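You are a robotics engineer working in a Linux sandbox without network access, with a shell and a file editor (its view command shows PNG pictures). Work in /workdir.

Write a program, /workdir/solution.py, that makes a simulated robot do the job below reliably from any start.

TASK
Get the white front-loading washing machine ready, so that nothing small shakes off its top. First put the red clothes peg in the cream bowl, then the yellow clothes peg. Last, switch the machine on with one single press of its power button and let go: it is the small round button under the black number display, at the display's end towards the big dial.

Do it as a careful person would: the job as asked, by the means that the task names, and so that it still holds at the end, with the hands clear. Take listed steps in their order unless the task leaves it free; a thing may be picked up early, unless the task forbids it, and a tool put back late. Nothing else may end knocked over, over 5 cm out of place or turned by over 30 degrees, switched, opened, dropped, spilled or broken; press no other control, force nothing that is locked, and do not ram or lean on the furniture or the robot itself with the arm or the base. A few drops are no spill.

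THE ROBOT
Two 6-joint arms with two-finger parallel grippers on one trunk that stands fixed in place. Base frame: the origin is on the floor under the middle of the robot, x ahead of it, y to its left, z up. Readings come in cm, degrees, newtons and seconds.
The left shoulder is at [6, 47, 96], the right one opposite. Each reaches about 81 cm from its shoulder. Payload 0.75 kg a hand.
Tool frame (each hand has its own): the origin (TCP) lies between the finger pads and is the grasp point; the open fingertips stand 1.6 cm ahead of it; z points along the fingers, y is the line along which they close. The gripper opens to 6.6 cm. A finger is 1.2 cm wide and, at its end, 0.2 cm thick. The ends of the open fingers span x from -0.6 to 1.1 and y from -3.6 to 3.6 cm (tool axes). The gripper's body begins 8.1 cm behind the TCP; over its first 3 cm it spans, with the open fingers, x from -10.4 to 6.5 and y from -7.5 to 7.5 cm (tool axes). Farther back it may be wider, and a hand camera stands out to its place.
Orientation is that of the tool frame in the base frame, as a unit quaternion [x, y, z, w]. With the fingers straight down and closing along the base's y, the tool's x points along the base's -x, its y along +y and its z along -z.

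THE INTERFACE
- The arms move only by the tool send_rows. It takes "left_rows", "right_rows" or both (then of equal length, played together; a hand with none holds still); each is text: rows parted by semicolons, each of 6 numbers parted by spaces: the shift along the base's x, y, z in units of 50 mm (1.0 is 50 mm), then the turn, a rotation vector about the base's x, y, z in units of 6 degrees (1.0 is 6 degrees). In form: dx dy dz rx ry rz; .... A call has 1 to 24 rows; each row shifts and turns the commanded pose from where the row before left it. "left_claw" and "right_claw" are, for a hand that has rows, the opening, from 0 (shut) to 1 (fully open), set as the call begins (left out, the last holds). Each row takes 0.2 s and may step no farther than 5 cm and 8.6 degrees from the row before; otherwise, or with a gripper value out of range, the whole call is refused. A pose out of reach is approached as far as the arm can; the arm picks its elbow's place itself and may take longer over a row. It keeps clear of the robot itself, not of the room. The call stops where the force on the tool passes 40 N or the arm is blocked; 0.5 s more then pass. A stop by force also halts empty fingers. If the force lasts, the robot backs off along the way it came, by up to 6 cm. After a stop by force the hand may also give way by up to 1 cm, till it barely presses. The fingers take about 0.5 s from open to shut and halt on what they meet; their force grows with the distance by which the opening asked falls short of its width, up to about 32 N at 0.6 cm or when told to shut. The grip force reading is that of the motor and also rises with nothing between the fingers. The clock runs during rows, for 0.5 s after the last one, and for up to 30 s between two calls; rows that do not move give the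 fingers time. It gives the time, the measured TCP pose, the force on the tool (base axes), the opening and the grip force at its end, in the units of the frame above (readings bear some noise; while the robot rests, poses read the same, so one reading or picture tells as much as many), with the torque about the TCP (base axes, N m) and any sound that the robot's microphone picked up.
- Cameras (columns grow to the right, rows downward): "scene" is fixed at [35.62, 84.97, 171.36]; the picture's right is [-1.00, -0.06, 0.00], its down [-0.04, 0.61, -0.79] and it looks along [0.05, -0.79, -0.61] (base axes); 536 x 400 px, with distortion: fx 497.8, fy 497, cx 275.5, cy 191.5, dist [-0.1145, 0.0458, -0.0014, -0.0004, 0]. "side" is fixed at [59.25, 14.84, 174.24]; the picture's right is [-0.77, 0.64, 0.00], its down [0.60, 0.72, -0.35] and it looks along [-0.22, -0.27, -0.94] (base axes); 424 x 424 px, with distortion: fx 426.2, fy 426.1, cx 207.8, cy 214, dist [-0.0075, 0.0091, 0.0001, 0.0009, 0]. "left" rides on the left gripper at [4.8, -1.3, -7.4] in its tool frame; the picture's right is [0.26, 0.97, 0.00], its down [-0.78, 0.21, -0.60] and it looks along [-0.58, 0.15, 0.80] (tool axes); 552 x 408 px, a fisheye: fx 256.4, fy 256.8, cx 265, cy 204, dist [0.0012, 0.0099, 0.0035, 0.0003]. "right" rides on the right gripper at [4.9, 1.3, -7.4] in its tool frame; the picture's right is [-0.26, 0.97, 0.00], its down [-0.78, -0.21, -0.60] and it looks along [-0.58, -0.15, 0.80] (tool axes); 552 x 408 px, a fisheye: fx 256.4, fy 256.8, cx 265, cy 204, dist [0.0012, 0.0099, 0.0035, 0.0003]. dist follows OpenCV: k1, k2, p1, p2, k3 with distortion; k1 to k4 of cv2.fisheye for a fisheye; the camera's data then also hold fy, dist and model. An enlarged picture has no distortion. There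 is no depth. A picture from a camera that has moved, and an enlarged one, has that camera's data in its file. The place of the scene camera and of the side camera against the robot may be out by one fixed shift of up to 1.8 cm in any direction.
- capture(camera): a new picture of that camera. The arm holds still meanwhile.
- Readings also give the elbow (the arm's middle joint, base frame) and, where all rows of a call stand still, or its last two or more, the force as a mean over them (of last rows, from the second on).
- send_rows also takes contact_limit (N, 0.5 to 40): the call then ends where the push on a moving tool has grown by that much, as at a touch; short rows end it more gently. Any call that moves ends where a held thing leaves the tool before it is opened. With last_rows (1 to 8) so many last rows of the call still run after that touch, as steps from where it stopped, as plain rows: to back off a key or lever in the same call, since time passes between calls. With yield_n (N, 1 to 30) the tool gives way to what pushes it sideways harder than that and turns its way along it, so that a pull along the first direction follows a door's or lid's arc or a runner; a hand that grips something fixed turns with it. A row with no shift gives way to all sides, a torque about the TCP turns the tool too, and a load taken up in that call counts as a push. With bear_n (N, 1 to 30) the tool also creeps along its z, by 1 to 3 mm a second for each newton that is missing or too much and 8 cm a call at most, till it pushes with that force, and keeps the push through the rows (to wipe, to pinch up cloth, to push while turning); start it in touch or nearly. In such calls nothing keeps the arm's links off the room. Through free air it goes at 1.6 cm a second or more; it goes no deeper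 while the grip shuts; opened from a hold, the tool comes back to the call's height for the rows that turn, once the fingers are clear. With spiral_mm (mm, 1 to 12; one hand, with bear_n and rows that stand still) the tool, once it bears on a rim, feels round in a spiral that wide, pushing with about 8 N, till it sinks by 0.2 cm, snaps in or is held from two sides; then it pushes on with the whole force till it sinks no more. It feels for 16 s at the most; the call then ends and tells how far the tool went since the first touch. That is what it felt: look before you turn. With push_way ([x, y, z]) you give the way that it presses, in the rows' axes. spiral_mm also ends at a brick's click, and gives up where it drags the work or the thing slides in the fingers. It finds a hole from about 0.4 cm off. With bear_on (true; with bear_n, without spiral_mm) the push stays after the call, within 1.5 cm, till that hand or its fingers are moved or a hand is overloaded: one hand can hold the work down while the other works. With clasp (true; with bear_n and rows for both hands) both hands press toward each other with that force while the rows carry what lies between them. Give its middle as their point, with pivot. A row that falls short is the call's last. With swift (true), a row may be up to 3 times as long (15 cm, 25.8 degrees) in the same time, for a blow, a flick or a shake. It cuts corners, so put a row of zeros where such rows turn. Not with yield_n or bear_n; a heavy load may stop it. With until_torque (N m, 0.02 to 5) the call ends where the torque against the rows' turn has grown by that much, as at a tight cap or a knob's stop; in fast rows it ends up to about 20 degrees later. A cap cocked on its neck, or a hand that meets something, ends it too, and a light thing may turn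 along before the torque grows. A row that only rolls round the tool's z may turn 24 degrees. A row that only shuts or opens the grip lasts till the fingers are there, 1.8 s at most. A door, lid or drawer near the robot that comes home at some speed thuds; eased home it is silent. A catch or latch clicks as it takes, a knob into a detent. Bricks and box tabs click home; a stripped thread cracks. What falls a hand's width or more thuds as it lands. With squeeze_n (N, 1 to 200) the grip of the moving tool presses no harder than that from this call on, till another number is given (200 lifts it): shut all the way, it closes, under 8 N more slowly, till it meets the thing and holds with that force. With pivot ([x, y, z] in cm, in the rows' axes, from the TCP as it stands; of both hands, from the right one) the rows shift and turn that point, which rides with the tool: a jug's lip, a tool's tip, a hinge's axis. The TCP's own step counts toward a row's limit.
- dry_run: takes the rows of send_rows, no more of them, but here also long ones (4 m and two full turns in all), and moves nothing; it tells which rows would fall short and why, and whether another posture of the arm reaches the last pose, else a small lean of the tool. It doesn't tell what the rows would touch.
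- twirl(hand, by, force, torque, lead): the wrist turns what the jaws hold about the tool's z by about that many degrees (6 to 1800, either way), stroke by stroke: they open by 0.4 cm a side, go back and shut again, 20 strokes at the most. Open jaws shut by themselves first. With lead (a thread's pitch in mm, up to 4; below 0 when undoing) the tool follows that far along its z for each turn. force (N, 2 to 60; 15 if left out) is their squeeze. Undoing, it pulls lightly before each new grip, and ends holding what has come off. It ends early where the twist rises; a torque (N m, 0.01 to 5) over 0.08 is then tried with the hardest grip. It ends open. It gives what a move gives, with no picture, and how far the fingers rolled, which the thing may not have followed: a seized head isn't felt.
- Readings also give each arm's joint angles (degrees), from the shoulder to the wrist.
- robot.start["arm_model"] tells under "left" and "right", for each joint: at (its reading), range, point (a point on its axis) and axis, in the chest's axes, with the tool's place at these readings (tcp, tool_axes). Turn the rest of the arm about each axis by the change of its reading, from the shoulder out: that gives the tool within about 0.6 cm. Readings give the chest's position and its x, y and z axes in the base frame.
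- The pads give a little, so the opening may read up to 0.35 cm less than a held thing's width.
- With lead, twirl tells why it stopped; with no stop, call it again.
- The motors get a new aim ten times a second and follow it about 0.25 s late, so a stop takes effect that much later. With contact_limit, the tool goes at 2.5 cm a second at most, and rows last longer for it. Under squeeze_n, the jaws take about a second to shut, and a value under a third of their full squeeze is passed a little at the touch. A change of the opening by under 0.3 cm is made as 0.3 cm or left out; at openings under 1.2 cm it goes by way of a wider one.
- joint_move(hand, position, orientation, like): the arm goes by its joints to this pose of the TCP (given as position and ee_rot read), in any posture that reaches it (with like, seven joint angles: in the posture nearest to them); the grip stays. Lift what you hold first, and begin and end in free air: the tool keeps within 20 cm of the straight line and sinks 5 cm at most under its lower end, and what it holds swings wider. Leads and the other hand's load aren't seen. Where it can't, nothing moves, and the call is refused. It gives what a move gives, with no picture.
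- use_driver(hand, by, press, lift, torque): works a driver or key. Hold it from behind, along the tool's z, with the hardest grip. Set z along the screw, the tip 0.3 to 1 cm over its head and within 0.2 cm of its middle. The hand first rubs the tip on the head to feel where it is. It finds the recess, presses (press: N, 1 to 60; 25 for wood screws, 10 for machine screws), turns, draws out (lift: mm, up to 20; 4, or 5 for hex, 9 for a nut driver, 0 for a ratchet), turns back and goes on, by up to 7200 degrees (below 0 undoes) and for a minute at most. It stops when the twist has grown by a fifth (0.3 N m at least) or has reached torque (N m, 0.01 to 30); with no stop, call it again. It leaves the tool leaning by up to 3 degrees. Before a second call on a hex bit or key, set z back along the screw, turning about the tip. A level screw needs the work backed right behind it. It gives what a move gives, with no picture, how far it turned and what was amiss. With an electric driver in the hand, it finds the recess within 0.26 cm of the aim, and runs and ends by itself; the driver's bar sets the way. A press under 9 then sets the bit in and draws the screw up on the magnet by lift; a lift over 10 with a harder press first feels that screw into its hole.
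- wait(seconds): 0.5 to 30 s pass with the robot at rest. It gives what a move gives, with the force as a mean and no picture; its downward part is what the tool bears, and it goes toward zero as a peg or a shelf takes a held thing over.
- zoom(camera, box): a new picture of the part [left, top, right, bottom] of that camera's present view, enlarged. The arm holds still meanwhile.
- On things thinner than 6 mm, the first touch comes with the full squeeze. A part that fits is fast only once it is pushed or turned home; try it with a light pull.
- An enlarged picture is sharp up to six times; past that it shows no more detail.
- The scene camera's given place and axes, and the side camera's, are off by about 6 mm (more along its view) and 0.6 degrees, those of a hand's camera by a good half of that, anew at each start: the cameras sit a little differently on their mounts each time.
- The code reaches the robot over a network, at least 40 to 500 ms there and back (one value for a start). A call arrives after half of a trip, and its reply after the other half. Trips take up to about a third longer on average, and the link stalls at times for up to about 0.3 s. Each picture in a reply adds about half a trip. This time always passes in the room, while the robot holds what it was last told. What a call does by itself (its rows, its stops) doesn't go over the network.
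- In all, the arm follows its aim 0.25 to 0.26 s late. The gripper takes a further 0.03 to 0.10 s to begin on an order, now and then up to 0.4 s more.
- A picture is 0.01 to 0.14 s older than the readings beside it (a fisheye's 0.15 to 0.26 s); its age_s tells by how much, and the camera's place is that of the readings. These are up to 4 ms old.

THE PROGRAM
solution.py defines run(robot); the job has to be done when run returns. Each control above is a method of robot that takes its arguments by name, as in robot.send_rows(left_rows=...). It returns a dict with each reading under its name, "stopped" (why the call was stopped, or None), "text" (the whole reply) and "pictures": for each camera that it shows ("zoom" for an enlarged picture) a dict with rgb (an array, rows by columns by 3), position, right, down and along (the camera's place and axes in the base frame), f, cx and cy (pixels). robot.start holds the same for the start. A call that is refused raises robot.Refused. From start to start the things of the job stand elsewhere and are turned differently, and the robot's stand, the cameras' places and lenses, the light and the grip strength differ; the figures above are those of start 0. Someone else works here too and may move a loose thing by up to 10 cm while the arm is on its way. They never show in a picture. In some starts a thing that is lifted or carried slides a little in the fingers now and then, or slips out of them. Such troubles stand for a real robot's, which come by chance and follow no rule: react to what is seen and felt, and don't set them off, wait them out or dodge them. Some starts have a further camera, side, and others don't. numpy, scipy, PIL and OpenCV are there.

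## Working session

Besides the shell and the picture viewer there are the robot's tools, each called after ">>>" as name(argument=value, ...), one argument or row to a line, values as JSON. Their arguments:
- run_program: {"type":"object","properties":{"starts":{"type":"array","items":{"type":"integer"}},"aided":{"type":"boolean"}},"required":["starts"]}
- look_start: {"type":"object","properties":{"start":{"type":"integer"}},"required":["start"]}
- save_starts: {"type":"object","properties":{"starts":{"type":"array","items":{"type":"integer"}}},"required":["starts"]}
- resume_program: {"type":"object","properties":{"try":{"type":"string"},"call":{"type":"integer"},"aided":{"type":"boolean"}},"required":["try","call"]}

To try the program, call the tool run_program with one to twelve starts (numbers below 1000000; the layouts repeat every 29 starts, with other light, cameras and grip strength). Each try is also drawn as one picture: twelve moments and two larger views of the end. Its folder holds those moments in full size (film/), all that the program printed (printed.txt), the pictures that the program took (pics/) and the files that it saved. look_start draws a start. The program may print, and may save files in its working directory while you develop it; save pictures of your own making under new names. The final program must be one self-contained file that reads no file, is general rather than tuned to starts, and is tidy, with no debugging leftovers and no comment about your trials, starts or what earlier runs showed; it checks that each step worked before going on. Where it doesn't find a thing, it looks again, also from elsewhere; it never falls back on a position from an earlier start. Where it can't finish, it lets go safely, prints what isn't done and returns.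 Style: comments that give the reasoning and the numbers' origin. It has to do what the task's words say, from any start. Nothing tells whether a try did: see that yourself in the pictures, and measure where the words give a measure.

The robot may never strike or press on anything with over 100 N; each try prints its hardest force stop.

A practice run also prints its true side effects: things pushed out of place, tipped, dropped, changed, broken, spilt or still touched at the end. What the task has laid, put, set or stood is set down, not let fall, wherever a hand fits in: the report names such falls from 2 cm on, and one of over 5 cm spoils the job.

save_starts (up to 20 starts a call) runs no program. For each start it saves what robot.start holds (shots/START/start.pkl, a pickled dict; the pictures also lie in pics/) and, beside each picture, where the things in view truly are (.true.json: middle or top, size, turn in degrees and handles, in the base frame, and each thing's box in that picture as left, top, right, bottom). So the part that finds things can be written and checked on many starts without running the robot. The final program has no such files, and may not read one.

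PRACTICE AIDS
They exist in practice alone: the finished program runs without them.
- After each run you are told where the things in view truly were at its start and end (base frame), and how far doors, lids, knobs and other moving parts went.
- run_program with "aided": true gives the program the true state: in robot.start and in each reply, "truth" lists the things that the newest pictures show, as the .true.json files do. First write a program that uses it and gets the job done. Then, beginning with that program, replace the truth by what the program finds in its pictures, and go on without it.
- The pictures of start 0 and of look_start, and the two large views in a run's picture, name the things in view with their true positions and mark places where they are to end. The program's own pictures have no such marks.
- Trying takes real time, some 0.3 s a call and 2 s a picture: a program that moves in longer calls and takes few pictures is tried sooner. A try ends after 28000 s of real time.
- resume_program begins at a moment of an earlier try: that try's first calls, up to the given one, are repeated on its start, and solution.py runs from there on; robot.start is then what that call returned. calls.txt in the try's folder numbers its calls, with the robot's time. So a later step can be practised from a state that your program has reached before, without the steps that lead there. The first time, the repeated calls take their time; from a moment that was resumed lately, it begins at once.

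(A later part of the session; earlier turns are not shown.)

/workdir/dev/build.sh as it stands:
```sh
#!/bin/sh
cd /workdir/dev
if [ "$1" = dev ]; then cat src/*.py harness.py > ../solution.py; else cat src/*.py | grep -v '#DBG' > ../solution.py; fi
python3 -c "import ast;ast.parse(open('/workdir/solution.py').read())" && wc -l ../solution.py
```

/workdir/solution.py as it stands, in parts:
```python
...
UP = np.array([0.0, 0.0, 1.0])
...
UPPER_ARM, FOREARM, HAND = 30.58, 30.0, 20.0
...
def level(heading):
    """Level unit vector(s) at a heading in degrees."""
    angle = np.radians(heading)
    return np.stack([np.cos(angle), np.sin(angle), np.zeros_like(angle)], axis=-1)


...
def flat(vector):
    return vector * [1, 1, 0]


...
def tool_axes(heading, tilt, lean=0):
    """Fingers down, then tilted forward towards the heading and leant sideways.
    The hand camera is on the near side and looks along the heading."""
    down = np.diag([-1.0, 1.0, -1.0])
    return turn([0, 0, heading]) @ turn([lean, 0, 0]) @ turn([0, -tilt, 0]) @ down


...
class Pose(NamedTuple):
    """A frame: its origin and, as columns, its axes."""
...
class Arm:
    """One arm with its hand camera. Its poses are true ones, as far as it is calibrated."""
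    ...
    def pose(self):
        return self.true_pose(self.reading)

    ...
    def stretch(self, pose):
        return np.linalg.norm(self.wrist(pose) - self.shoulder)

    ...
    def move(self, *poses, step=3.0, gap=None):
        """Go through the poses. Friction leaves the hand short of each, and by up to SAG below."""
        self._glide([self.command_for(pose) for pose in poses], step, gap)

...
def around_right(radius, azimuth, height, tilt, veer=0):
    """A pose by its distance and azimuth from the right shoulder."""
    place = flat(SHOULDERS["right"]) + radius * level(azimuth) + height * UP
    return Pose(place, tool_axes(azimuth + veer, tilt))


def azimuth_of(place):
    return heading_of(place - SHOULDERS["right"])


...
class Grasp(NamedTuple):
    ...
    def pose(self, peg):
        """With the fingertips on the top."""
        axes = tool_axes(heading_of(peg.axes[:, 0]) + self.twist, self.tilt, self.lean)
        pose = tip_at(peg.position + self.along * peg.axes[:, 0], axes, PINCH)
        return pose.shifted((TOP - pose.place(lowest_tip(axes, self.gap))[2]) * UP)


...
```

```bash
cd /workdir/dev; ./build.sh dev; cat >> ../solution.py <<'E'
def _run0(robot):
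    left, a = Arm(robot, "left"), Arm(robot, "right")
    left.move(Pose(np.array([25.0, 58.0, 106.0]), tool_axes(0, 20)))
    azimuth = azimuth_of(a.pose.position)
    if azimuth < 25:
        a.move(around_right(35, azimuth, 96, 45), around_right(35, 45, 96, 45))
    AZ=58
    def at(s,z=110,tilt=50):
        ax=tool_axes(AZ,tilt);w=flat(a.shoulder)+np.sqrt(s*s-(z-96)**2)*level(AZ)+z*UP
        return Pose(w+HAND*ax[:,2],ax)
    def go(p,step=3.0):
        try:a.move(p,step=step);st=''
        except Trouble:st='!'
        return '%.1f:%.0f%s'%(a.stretch(a.reading),np.dot(a.reply['right_force'],level(AZ)),st)
    a.move(at(40),at(50))
    print('out',*[go(at(s)) for s in(54,56,57,58,59,59.6)])
    print('in ',*[go(at(s)) for s in(59,58,57,56,54)])
    print('fast',go(at(59)),go(at(50)),go(at(59)),go(at(50)))
E
```

```text
1118 ../solution.py
```

>>> run_program(
  starts=[1,4,5,7,9,11,14,15],
  aided=true,
)

```text
start 1: the program ran to its end; ended at 36 s after 19 calls; force stops 0; side effects: none; picture: runs/016_start1/film.png
truly, at the start (base frame, cm): clothes peg middle [58.6, -29.4, 85.5], turned 135.0 degrees; crumb bowl middle [79.6, -29.3, 88.2], turned -51.0 degrees; clothes peg middle [66.5, -16.8, 85.5], turned 42.0 degrees; washing machine power button middle [42.7, -4.5, 76.0], slid to -0.0 (shut 0.0, open 0.2); right laundry drawer middle [54.4, -43.1, 129.6], slid to 0.0 (shut 0.0, open 21.8); clothes peg jaw middle [57.9, -29.8, 85.5], turned to -0.0 degrees (shut 0.0, open 14.0); washing machine start button middle [35.3, -11.9, 76.0], slid to -0.0 (shut 0.0, open 0.2); washing machine program dial middle [53.1, 7.0, 77.6], turned to 0.0 degrees (shut 0.0, open 315.0); clothes peg jaw middle [66.1, -16.1, 85.5], turned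 to -0.0 degrees (shut 0.0, open 14.0)
truly, at the end (base frame, cm): clothes peg middle [58.6, -29.4, 85.5], turned 135.0 degrees; crumb bowl middle [79.6, -29.3, 88.2], turned -51.0 degrees; clothes peg middle [66.5, -16.8, 85.5], turned 42.0 degrees; washing machine power button middle [42.7, -4.5, 76.0], slid to -0.0 (shut 0.0, open 0.2); washing machine program dial middle [53.1, 7.0, 77.6], turned to 0.0 degrees (shut 0.0, open 315.0); washing machine start button middle [35.3, -11.9, 76.0], slid to -0.0 (shut 0.0, open 0.2); clothes peg jaw middle [66.1, -16.1, 85.5], turned to -0.0 degrees (shut 0.0, open 14.0); washing machine soap drawer middle [72.3, 13.3, 77.0], slid to 0.0 (shut 0.0, open 20.0); washing powder box middle [80.8, 1.2, 97.5], turned -135.0 degrees; clothes peg jaw middle [57.9, -29.8, 85.5], turned to -0.0 degrees (shut 0.0, open 14.0)
truly, parts that move: washing machine power button slides from 0 (shut) to 2 (open) mm: -0 at the start, -0 to -0 on the way, -0 at the end; right laundry drawer slides from 0 (shut) to 218 (open) mm: 0 at the start, 0 to 0 on the way, 0 at the end; clothes peg jaw turns from 0 (shut) to 14 (open) degrees: -0 at the start, -0 to -0 on the way, -0 at the end; washing machine start button slides from 0 (shut) to 2 (open) mm: -0 at the start, -0 to -0 on the way, -0 at the end; washing machine program dial turns from 0 (shut) to 315 (open) degrees: 0 at the start, 0 to 0 on the way, 0 at the end; clothes peg jaw turns from 0 (shut) to 14 (open) degrees: -0 at the start, -0 to -0 on the way, -0 at the end; washing machine soap drawer slides from 0 (shut) to 200 (open) mm: 0 at the start, 0 to 0 on the way, 0 at the end; clothes peg jaw turns from 0 (shut) to 14 (open) degrees: -0 at the start, -0 to -0 on the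 way, -0 at the end
out 53.4:-24 55.6:-28 56.6:-30 57.6:-32 58.6:-35 59.1:-36
in  58.8:32 57.8:38 56.8:35 55.8:33 53.8:27
fast 58.5:-34 49.9:24 58.6:-34 49.9:24
calls 19 views 0

start 4: the program ran to its end; ended at 38 s after 19 calls; force stops 0; side effects: none; picture: runs/016_start4/film.png
truly, at the start (base frame, cm): clothes peg middle [50.9, -22.6, 85.5], turned 38.0 degrees; crumb bowl middle [62.9, -10.5, 88.2], turned 139.0 degrees; clothes peg middle [56.0, -2.5, 85.5], turned 50.0 degrees; washing machine power button middle [35.6, -4.5, 76.0], slid to -0.0 (shut 0.0, open 0.2); clothes peg jaw middle [50.5, -21.9, 85.5], turned to -0.0 degrees (shut 0.0, open 14.0); right laundry drawer middle [47.3, -43.0, 129.6], slid to 0.0 (shut 0.0, open 21.8); washing machine program dial middle [46.0, 7.0, 77.6], turned to 0.0 degrees (shut 0.0, open 315.0); washing machine start button middle [28.2, -11.9, 76.0], slid to -0.0 (shut 0.0, open 0.2); clothes peg jaw middle [55.5, -1.9, 85.5], turned to -0.0 degrees (shut 0.0, open 14.0); washing powder box middle [68.9, 12.4, 97.5], turned -135.0 degrees
truly, at the end (base frame, cm): clothes peg middle [50.9, -22.6, 85.5], turned 38.0 degrees; crumb bowl middle [62.9, -10.5, 88.2], turned 139.0 degrees; clothes peg middle [56.0, -2.5, 85.5], turned 50.0 degrees; washing machine power button middle [35.6, -4.5, 76.0], slid to -0.0 (shut 0.0, open 0.2); washing machine program dial middle [46.0, 7.0, 77.6], turned to 0.0 degrees (shut 0.0, open 315.0); clothes peg jaw middle [55.5, -1.9, 85.5], turned to -0.0 degrees (shut 0.0, open 14.0); washing machine start button middle [28.2, -11.9, 76.0], slid to -0.0 (shut 0.0, open 0.2); washing powder box middle [68.9, 12.4, 97.5], turned -135.0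 degrees; clothes peg jaw middle [50.5, -21.9, 85.5], turned to -0.0 degrees (shut 0.0, open 14.0); washing machine soap drawer middle [65.2, 13.3, 77.0], slid to 0.0 (shut 0.0, open 20.0)
truly, parts that move: washing machine power button slides from 0 (shut) to 2 (open) mm: -0 at the start, -0 to -0 on the way, -0 at the end; clothes peg jaw turns from 0 (shut) to 14 (open) degrees: -0 at the start, -0 to -0 on the way, -0 at the end; right laundry drawer slides from 0 (shut) to 218 (open) mm: 0 at the start, 0 to 0 on the way, 0 at the end; washing machine program dial turns from 0 (shut) to 315 (open) degrees: 0 at the start, 0 to 0 on the way, 0 at the end; washing machine start button slides from 0 (shut) to 2 (open) mm: -0 at the start, -0 to -0 on the way, -0 at the end; clothes peg jaw turns from 0 (shut) to 14 (open) degrees: -0 at the start, -0 to -0 on the way, -0 at the end; washing machine soap drawer slides from 0 (shut) to 200 (open) mm: 0 at the start, 0 to 0 on the way, 0 at the end
out 53.6:-24 55.7:-26 56.6:-29 57.6:-30 58.6:-33 59.3:-35
in  58.8:33 57.8:37 56.8:33 55.9:32 53.9:28
fast 58.6:-34 49.9:23 58.7:-33 49.8:23
calls 19 views 0

start 5: the program ran to its end; ended at 36 s after 19 calls; force stops 1, the hardest at 40 N; side effects: none; picture: runs/016_start5/film.png
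truly, at the start (base frame, cm): clothes peg middle [52.1, -29.0, 85.5], turned -136.0 degrees; crumb bowl middle [72.5, -21.2, 88.2], turned -128.0 degrees; clothes peg middle [66.8, -9.4, 85.5], turned -164.0 degrees; washing machine start button middle [35.3, -11.9, 76.0], slid to -0.0 (shut 0.0, open 0.2); clothes peg jaw middle [52.5, -29.7, 85.5], turned to -0.0 degrees (shut 0.0, open 14.0); right laundry drawer middle [54.4, -43.1, 129.6], slid to 0.0 (shut 0.0, open 21.8); washing machine program dial middle [53.1, 7.0, 77.6], turned to 0.0 degrees (shut 0.0, open 315.0)
truly, at the end (base frame, cm): clothes peg middle [52.1, -29.0, 85.5], turned -136.0 degrees; crumb bowl middle [72.5, -21.2, 88.2], turned -128.0 degrees; clothes peg middle [66.8, -9.4, 85.5], turned -164.0 degrees; washing machine program dial middle [53.1, 7.0, 77.6], turned to 0.0 degrees (shut 0.0, open 315.0); washing machine start button middle [35.3, -11.9, 76.0], slid to -0.0 (shut 0.0, open 0.2); clothes peg jaw middle [66.9, -10.3, 85.5], turned to -0.0 degrees (shut 0.0, open 14.0); washing powder box middle [77.4, 4.7, 97.5], turned -135.0 degrees; washing machine soap drawer middle [72.3, 13.3, 77.0], slid to 0.0 (shut 0.0, open 20.0); clothes peg jaw middle [52.5, -29.7, 85.5], turned to -0.0 degrees (shut 0.0, open 14.0)
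truly, parts that move: washing machine start button slides from 0 (shut) to 2 (open) mm: -0 at the start, -0 to -0 on the way, -0 at the end; clothes peg jaw turns from 0 (shut) to 14 (open) degrees: -0 at the start, -0 to -0 on the way, -0 at the end; right laundry drawer slides from 0 (shut) to 218 (open) mm: 0 at the start, 0 to 0 on the way, 0 at the end; washing machine program dial turns from 0 (shut) to 315 (open) degrees: 0 at the start, 0 to 0 on the way, 0 at the end; clothes peg jaw turns from 0 (shut) to 14 (open) degrees: -0 at the start, -0 to -0 on the way, -0 at the end; clothes peg jaw turns from 0 (shut) to 14 (open) degrees: -0 at the start, -0 to -0 on the way, -0 at the end; washing machine soap drawer slides from 0 (shut) to 200 (open) mm: 0 at the start, 0 to 0 on the way, 0 at the end
out 53.7:-27 55.7:-29 56.7:-32 57.7:-34 58.7:-37 59.3:-39
  CALL 12 stopped in row 2 (right hand): the force on the tool passed its limit  None
in  58.8:40 58.7:-35! 57.1:36 56.0:35 54.0:24
fast 58.9:-37 50.2:25 58.8:-37 50.1:24
calls 19 views 0

start 7: the program ran to its end; ended at 37 s after 19 calls; force stops 0; side effects: none; picture: runs/016_start7/film.png
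truly, at the start (base frame, cm): clothes peg middle [52.3, -28.8, 85.5], turned -57.0 degrees; crumb bowl middle [66.7, -22.7, 88.2], turned 44.0 degrees; clothes peg middle [56.4, -15.9, 85.5], turned -124.0 degrees; washing machine power button middle [39.2, -1.0, 76.0], slid to -0.0 (shut 0.0, open 0.2); right laundry drawer middle [50.8, -39.5, 129.6], slid to 0.0 (shut 0.0, open 21.8); washing machine start button middle [31.7, -8.4, 76.0], slid to -0.0 (shut 0.0, open 0.2); washing machine program dial middle [49.5, 10.6, 77.6], turned to 0.0 degrees (shut 0.0, open 315.0); clothes peg jaw middle [53.0, -28.4, 85.5], turned to -0.0 degrees (shut 0.0, open 14.0); clothes peg jaw middle [57.0, -16.5, 85.5], turned to -0.0 degrees (shut 0.0, open 14.0)
truly, at the end (base frame, cm): clothes peg middle [52.3, -28.8, 85.5], turned -57.0 degrees; crumb bowl middle [66.7, -22.7, 88.2], turned 44.0 degrees; clothes peg middle [56.4, -15.9, 85.5], turned -124.0 degrees; washing machine power button middle [39.2, -1.0, 76.0], slid to -0.0 (shut 0.0, open 0.2); washing machine program dial middle [49.5, 10.6, 77.6], turned to 0.0 degrees (shut 0.0, open 315.0); washing machine start button middle [31.7, -8.4, 76.0], slid to -0.0 (shut 0.0, open 0.2); clothes peg jaw middle [57.0, -16.5, 85.5], turned to -0.0 degrees (shut 0.0, open 14.0); washing machine soap drawer middle [68.8, 16.9, 77.0], slid to 0.0 (shut 0.0, open 20.0); washing powder box middle [76.2, 5.9, 97.5], turned -135.0 degrees; clothes peg jaw middle [53.0, -28.4, 85.5], turned to -0.0 degrees (shut 0.0, open 14.0)
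truly, parts that move: washing machine power button slides from 0 (shut) to 2 (open) mm: -0 at the start, -0 to -0 on the way, -0 at the end; right laundry drawer slides from 0 (shut) to 218 (open) mm: 0 at the start, 0 to 0 on the way, 0 at the end; washing machine start button slides from 0 (shut) to 2 (open) mm: -0 at the start, -0 to -0 on the way, -0 at the end; washing machine program dial turns from 0 (shut) to 315 (open) degrees: 0 at the start, 0 to 0 on the way, 0 at the end; clothes peg jaw turns from 0 (shut) to 14 (open) degrees: -0 at the start, -0 to -0 on the way, -0 at the end; clothes peg jaw turns from 0 (shut) to 14 (open) degrees: -0 at the start, -0 to -0 on the way, -0 at the end; washing machine soap drawer slides from 0 (shut) to 200 (open) mm: 0 at the start, 0 to 0 on the way, 0 at the end; clothes peg jaw turns from 0 (shut) to 14 (open) degrees: -0 at the start, -0 to -0 on the way, -0 at the end
out 53.5:-21 55.4:-25 56.5:-26 57.5:-29 58.7:-31 59.3:-33
in  58.8:37 57.8:35 56.7:32 55.8:30 53.6:27
fast 58.6:-32 49.9:23 58.6:-31 49.7:21
calls 19 views 0

start 9: the program ran to its end; ended at 47 s after 21 calls; force stops 0; side effects: none; picture: runs/016_start9/film.png
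truly, at the start (base frame, cm): clothes peg middle [55.8, -25.5, 85.5], turned 20.0 degrees; crumb bowl middle [70.1, -13.4, 88.2], turned -35.0 degrees; clothes peg middle [59.7, -3.8, 85.5], turned 52.0 degrees; washing machine power button middle [39.2, -8.0, 76.0], slid to -0.0 (shut 0.0, open 0.2); washing machine program dial middle [49.5, 3.5, 77.6], turned to 0.0 degrees (shut 0.0, open 315.0); washing machine start button middle [31.7, -15.5, 76.0], slid to -0.0 (shut 0.0, open 0.2); clothes peg jaw middle [59.1, -3.1, 85.5], turned to -0.0 degrees (shut 0.0, open 14.0)
truly, at the end (base frame, cm): clothes peg middle [55.8, -25.5, 85.5], turned 20.0 degrees; crumb bowl middle [70.1, -13.4, 88.2], turned -35.0 degrees; clothes peg middle [59.7, -3.8, 85.5], turned 52.0 degrees; washing machine power button middle [39.2, -8.0, 76.0], slid to -0.0 (shut 0.0, open 0.2); washing machine program dial middle [49.5, 3.5, 77.6], turned to 0.0 degrees (shut 0.0, open 315.0); clothes peg jaw middle [59.1, -3.1, 85.5], turned to -0.0 degrees (shut 0.0, open 14.0); washing machine start button middle [31.7, -15.5, 76.0], slid to -0.0 (shut 0.0, open 0.2); washing machine soap drawer middle [68.8, 9.8, 77.0], slid to 0.0 (shut 0.0, open 20.0); washing powder box middle [74.2, 10.5, 97.5], turned -135.0 degrees; clothes peg jaw middle [55.7, -24.7, 85.5], turned to -0.0 degrees (shut 0.0, open 14.0)
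truly, parts that move: washing machine power button slides from 0 (shut) to 2 (open) mm: -0 at the start, -0 to -0 on the way, -0 at the end; washing machine program dial turns from 0 (shut) to 315 (open) degrees: 0 at the start, 0 to 0 on the way, 0 at the end; washing machine start button slides from 0 (shut) to 2 (open) mm: -0 at the start, -0 to -0 on the way, -0 at the end; clothes peg jaw turns from 0 (shut) to 14 (open) degrees: -0 at the start, -0 to -0 on the way, -0 at the end; clothes peg jaw turns from 0 (shut) to 14 (open) degrees: -0 at the start, -0 to -0 on the way, -0 at the end; right laundry drawer slides from 0 (shut) to 218 (open) mm: 0 at the start, 0 to 0 on the way, 0 at the end; clothes peg jaw turns from 0 (shut) to 14 (open) degrees: -0 at the start, -0 to -0 on the way, -0 at the end; washing machine soap drawer slides from 0 (shut) to 200 (open) mm: 0 at the start, 0 to 0 on the way, 0 at the end
out 53.9:-25 56.0:-27 57.0:-29 57.9:-31 59.0:-34 59.6:-35
in  59.1:39 58.0:36 57.2:34 56.1:31 54.1:29
fast 58.9:-34 50.1:23 59.0:-34 50.2:22
calls 21 views 0

start 11: the program ran to its end; ended at 41 s after 19 calls; force stops 0; side effects: none; picture: runs/016_start11/film.png
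truly, at the start (base frame, cm): clothes peg middle [54.5, -21.0, 85.5], turned -59.0 degrees; crumb bowl middle [62.1, -4.2, 88.2], turned 151.0 degrees; clothes peg middle [50.1, 3.6, 85.5], turned -58.0 degrees; washing machine power button middle [39.2, -1.0, 76.0], slid to -0.0 (shut 0.0, open 0.2); right laundry drawer middle [50.8, -39.5, 129.6], slid to 0.0 (shut 0.0, open 21.8); clothes peg jaw middle [50.9, 3.9, 85.5], turned to -0.0 degrees (shut 0.0, open 14.0); clothes peg jaw middle [55.3, -20.7, 85.5], turned to -0.0 degrees (shut 0.0, open 14.0); washing machine start button middle [31.7, -8.4, 76.0], slid to -0.0 (shut 0.0, open 0.2); washing machine program dial middle [49.5, 10.6, 77.6], turned to 0.0 degrees (shut 0.0, open 315.0); washing powder box middle [64.2, 17.8, 97.5], turned -135.0 degrees
truly, at the end (base frame, cm): clothes peg middle [54.5, -21.0, 85.5], turned -59.0 degrees; crumb bowl middle [62.1, -4.2, 88.2], turned 151.0 degrees; clothes peg middle [50.1, 3.6, 85.5], turned -58.0 degrees; washing machine power button middle [39.2, -1.0, 76.0], slid to -0.0 (shut 0.0, open 0.2); clothes peg jaw middle [50.9, 3.9, 85.5], turned to -0.0 degrees (shut 0.0, open 14.0); washing machine program dial middle [49.5, 10.6, 77.6], turned to 0.0 degrees (shut 0.0, open 315.0); washing machine start button middle [31.7, -8.4, 76.0], slid to -0.0 (shut 0.0, open 0.2); washing powder box middle [64.2, 17.8, 97.5], turned -135.0 degrees; clothes peg jaw middle [55.3, -20.7, 85.5], turned to -0.0 degrees (shut 0.0, open 14.0); washing machine soap drawer middle [68.8, 16.9, 77.0], slid to 0.0 (shut 0.0, open 20.0)
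truly, parts that move: washing machine power button slides from 0 (shut) to 2 (open) mm: -0 at the start, -0 to -0 on the way, -0 at the end; right laundry drawer slides from 0 (shut) to 218 (open) mm: 0 at the start, 0 to 0 on the way, 0 at the end; clothes peg jaw turns from 0 (shut) to 14 (open) degrees: -0 at the start, -0 to -0 on the way, -0 at the end; clothes peg jaw turns from 0 (shut) to 14 (open) degrees: -0 at the start, -0 to -0 on the way, -0 at the end; washing machine start button slides from 0 (shut) to 2 (open) mm: -0 at the start, -0 to -0 on the way, -0 at the end; washing machine program dial turns from 0 (shut) to 315 (open) degrees: 0 at the start, 0 to 0 on the way, 0 at the end; washing machine soap drawer slides from 0 (shut) to 200 (open) mm: 0 at the start, 0 to 0 on the way, 0 at the end
out 53.5:-21 55.6:-24 56.6:-27 57.7:-29 58.7:-31 59.3:-32
in  58.8:39 57.8:35 56.8:33 55.8:30 53.7:26
fast 58.5:-30 49.8:23 58.7:-32 49.8:22
calls 19 views 0

start 14: the program ran to its end; ended at 28 s after 18 calls; force stops 0; side effects: none; picture: runs/016_start14/film.png
truly, at the start (base frame, cm): clothes peg middle [47.3, -26.6, 85.5], turned 102.0 degrees; crumb bowl middle [72.8, -22.1, 88.2], turned -58.0 degrees; clothes peg middle [49.5, -20.6, 85.5], turned -62.0 degrees; washing machine power button middle [39.2, -1.0, 76.0], slid to -0.0 (shut 0.0, open 0.2); clothes peg jaw middle [46.5, -26.6, 85.5], turned to -0.0 degrees (shut 0.0, open 14.0); right laundry drawer middle [50.8, -39.5, 129.6], slid to 0.0 (shut 0.0, open 21.8); clothes peg jaw middle [50.3, -20.3, 85.5], turned to -0.0 degrees (shut 0.0, open 14.0); washing machine start button middle [31.7, -8.4, 76.0], slid to -0.0 (shut 0.0, open 0.2)
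truly, at the end (base frame, cm): clothes peg middle [47.3, -26.6, 85.5], turned 102.0 degrees; crumb bowl middle [72.8, -22.1, 88.2], turned -58.0 degrees; clothes peg middle [49.5, -20.6, 85.5], turned -62.0 degrees; washing machine power button middle [39.2, -1.0, 76.0], slid to -0.0 (shut 0.0, open 0.2); washing machine program dial middle [49.5, 10.6, 77.6], turned to 0.0 degrees (shut 0.0, open 315.0); washing machine start button middle [31.7, -8.4, 76.0], slid to -0.0 (shut 0.0, open 0.2); clothes peg jaw middle [50.3, -20.3, 85.5], turned to -0.0 degrees (shut 0.0, open 14.0); clothes peg jaw middle [46.5, -26.6, 85.5], turned to -0.0 degrees (shut 0.0, open 14.0); washing powder box middle [75.0, 7.0, 97.5], turned -135.0 degrees; washing machine soap drawer middle [68.8, 16.9, 77.0], slid to 0.0 (shut 0.0, open 20.0)
truly, parts that move: washing machine power button slides from 0 (shut) to 2 (open) mm: -0 at the start, -0 to -0 on the way, -0 at the end; clothes peg jaw turns from 0 (shut) to 14 (open) degrees: -0 at the start, -0 to -0 on the way, -0 at the end; right laundry drawer slides from 0 (shut) to 218 (open) mm: 0 at the start, 0 to 0 on the way, 0 at the end; clothes peg jaw turns from 0 (shut) to 14 (open) degrees: -0 at the start, -0 to -0 on the way, -0 at the end; washing machine start button slides from 0 (shut) to 2 (open) mm: -0 at the start, -0 to -0 on the way, -0 at the end; washing machine program dial turns from 0 (shut) to 315 (open) degrees: 0 at the start, 0 to 0 on the way, 0 at the end; washing machine soap drawer slides from 0 (shut) to 200 (open) mm: 0 at the start, 0 to 0 on the way, 0 at the end
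out 53.5:-24 55.5:-28 56.6:-29 57.7:-33 58.7:-35 59.2:-38
in  58.8:29 57.8:37 56.7:34 55.8:32 53.7:28
fast 58.6:-35 49.8:24 58.6:-35 49.8:22
calls 18 views 0

start 15: the program ran to its end; ended at 37 s after 19 calls; force stops 1, the hardest at 40 N; side effects: none; picture: runs/016_start15/film.png
truly, at the start (base frame, cm): clothes peg middle [55.8, -24.4, 85.5], turned -127.0 degrees; crumb bowl middle [74.1, -16.5, 88.2], turned 72.0 degrees; clothes peg middle [60.9, -8.2, 85.5], turned 160.0 degrees; washing machine power button middle [39.2, -1.0, 76.0], slid to -0.0 (shut 0.0, open 0.2); washing machine start button middle [31.7, -8.4, 76.0], slid to -0.0 (shut 0.0, open 0.2); washing machine program dial middle [49.5, 10.6, 77.6], turned to 0.0 degrees (shut 0.0, open 315.0); right laundry drawer middle [50.8, -39.5, 129.6], slid to 0.0 (shut 0.0, open 21.8); clothes peg jaw middle [60.5, -9.0, 85.5], turned to -0.0 degrees (shut 0.0, open 14.0); clothes peg jaw middle [56.3, -25.1, 85.5], turned to -0.0 degrees (shut 0.0, open 14.0)
truly, at the end (base frame, cm): clothes peg middle [55.8, -24.4, 85.5], turned -127.0 degrees; crumb bowl middle [74.1, -16.5, 88.2], turned 72.0 degrees; clothes peg middle [60.9, -8.2, 85.5], turned 160.0 degrees; washing machine power button middle [39.2, -1.0, 76.0], slid to -0.0 (shut 0.0, open 0.2); washing machine program dial middle [49.5, 10.6, 77.6], turned to 0.0 degrees (shut 0.0, open 315.0); washing machine start button middle [31.7, -8.4, 76.0], slid to -0.0 (shut 0.0, open 0.2); clothes peg jaw middle [60.5, -9.0, 85.5], turned to -0.0 degrees (shut 0.0, open 14.0); washing powder box middle [74.1, 7.9, 97.5], turned -135.0 degrees; washing machine soap drawer middle [68.8, 16.9, 77.0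], slid to 0.0 (shut 0.0, open 20.0); clothes peg jaw middle [56.3, -25.1, 85.5], turned to -0.0 degrees (shut 0.0, open 14.0)
truly, parts that move: washing machine power button slides from 0 (shut) to 2 (open) mm: -0 at the start, -0 to -0 on the way, -0 at the end; washing machine start button slides from 0 (shut) to 2 (open) mm: -0 at the start, -0 to -0 on the way, -0 at the end; washing machine program dial turns from 0 (shut) to 315 (open) degrees: 0 at the start, 0 to 0 on the way, 0 at the end; right laundry drawer slides from 0 (shut) to 218 (open) mm: 0 at the start, 0 to 0 on the way, 0 at the end; clothes peg jaw turns from 0 (shut) to 14 (open) degrees: -0 at the start, -0 to -0 on the way, -0 at the end; clothes peg jaw turns from 0 (shut) to 14 (open) degrees: -0 at the start, -0 to -0 on the way, -0 at the end; washing machine soap drawer slides from 0 (shut) to 200 (open) mm: 0 at the start, 0 to 0 on the way, 0 at the end
out 53.5:-24 55.4:-28 56.6:-29 57.6:-32 58.7:-35 59.3:-35
  CALL 11 stopped in row 2 (right hand): the force on the tool passed its limit  None
in  58.8:-1! 58.2:38 57.3:35 56.1:32 54.2:28
fast 59.0:-36 50.4:22 59.0:-35 50.2:23
calls 19 views 0
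```

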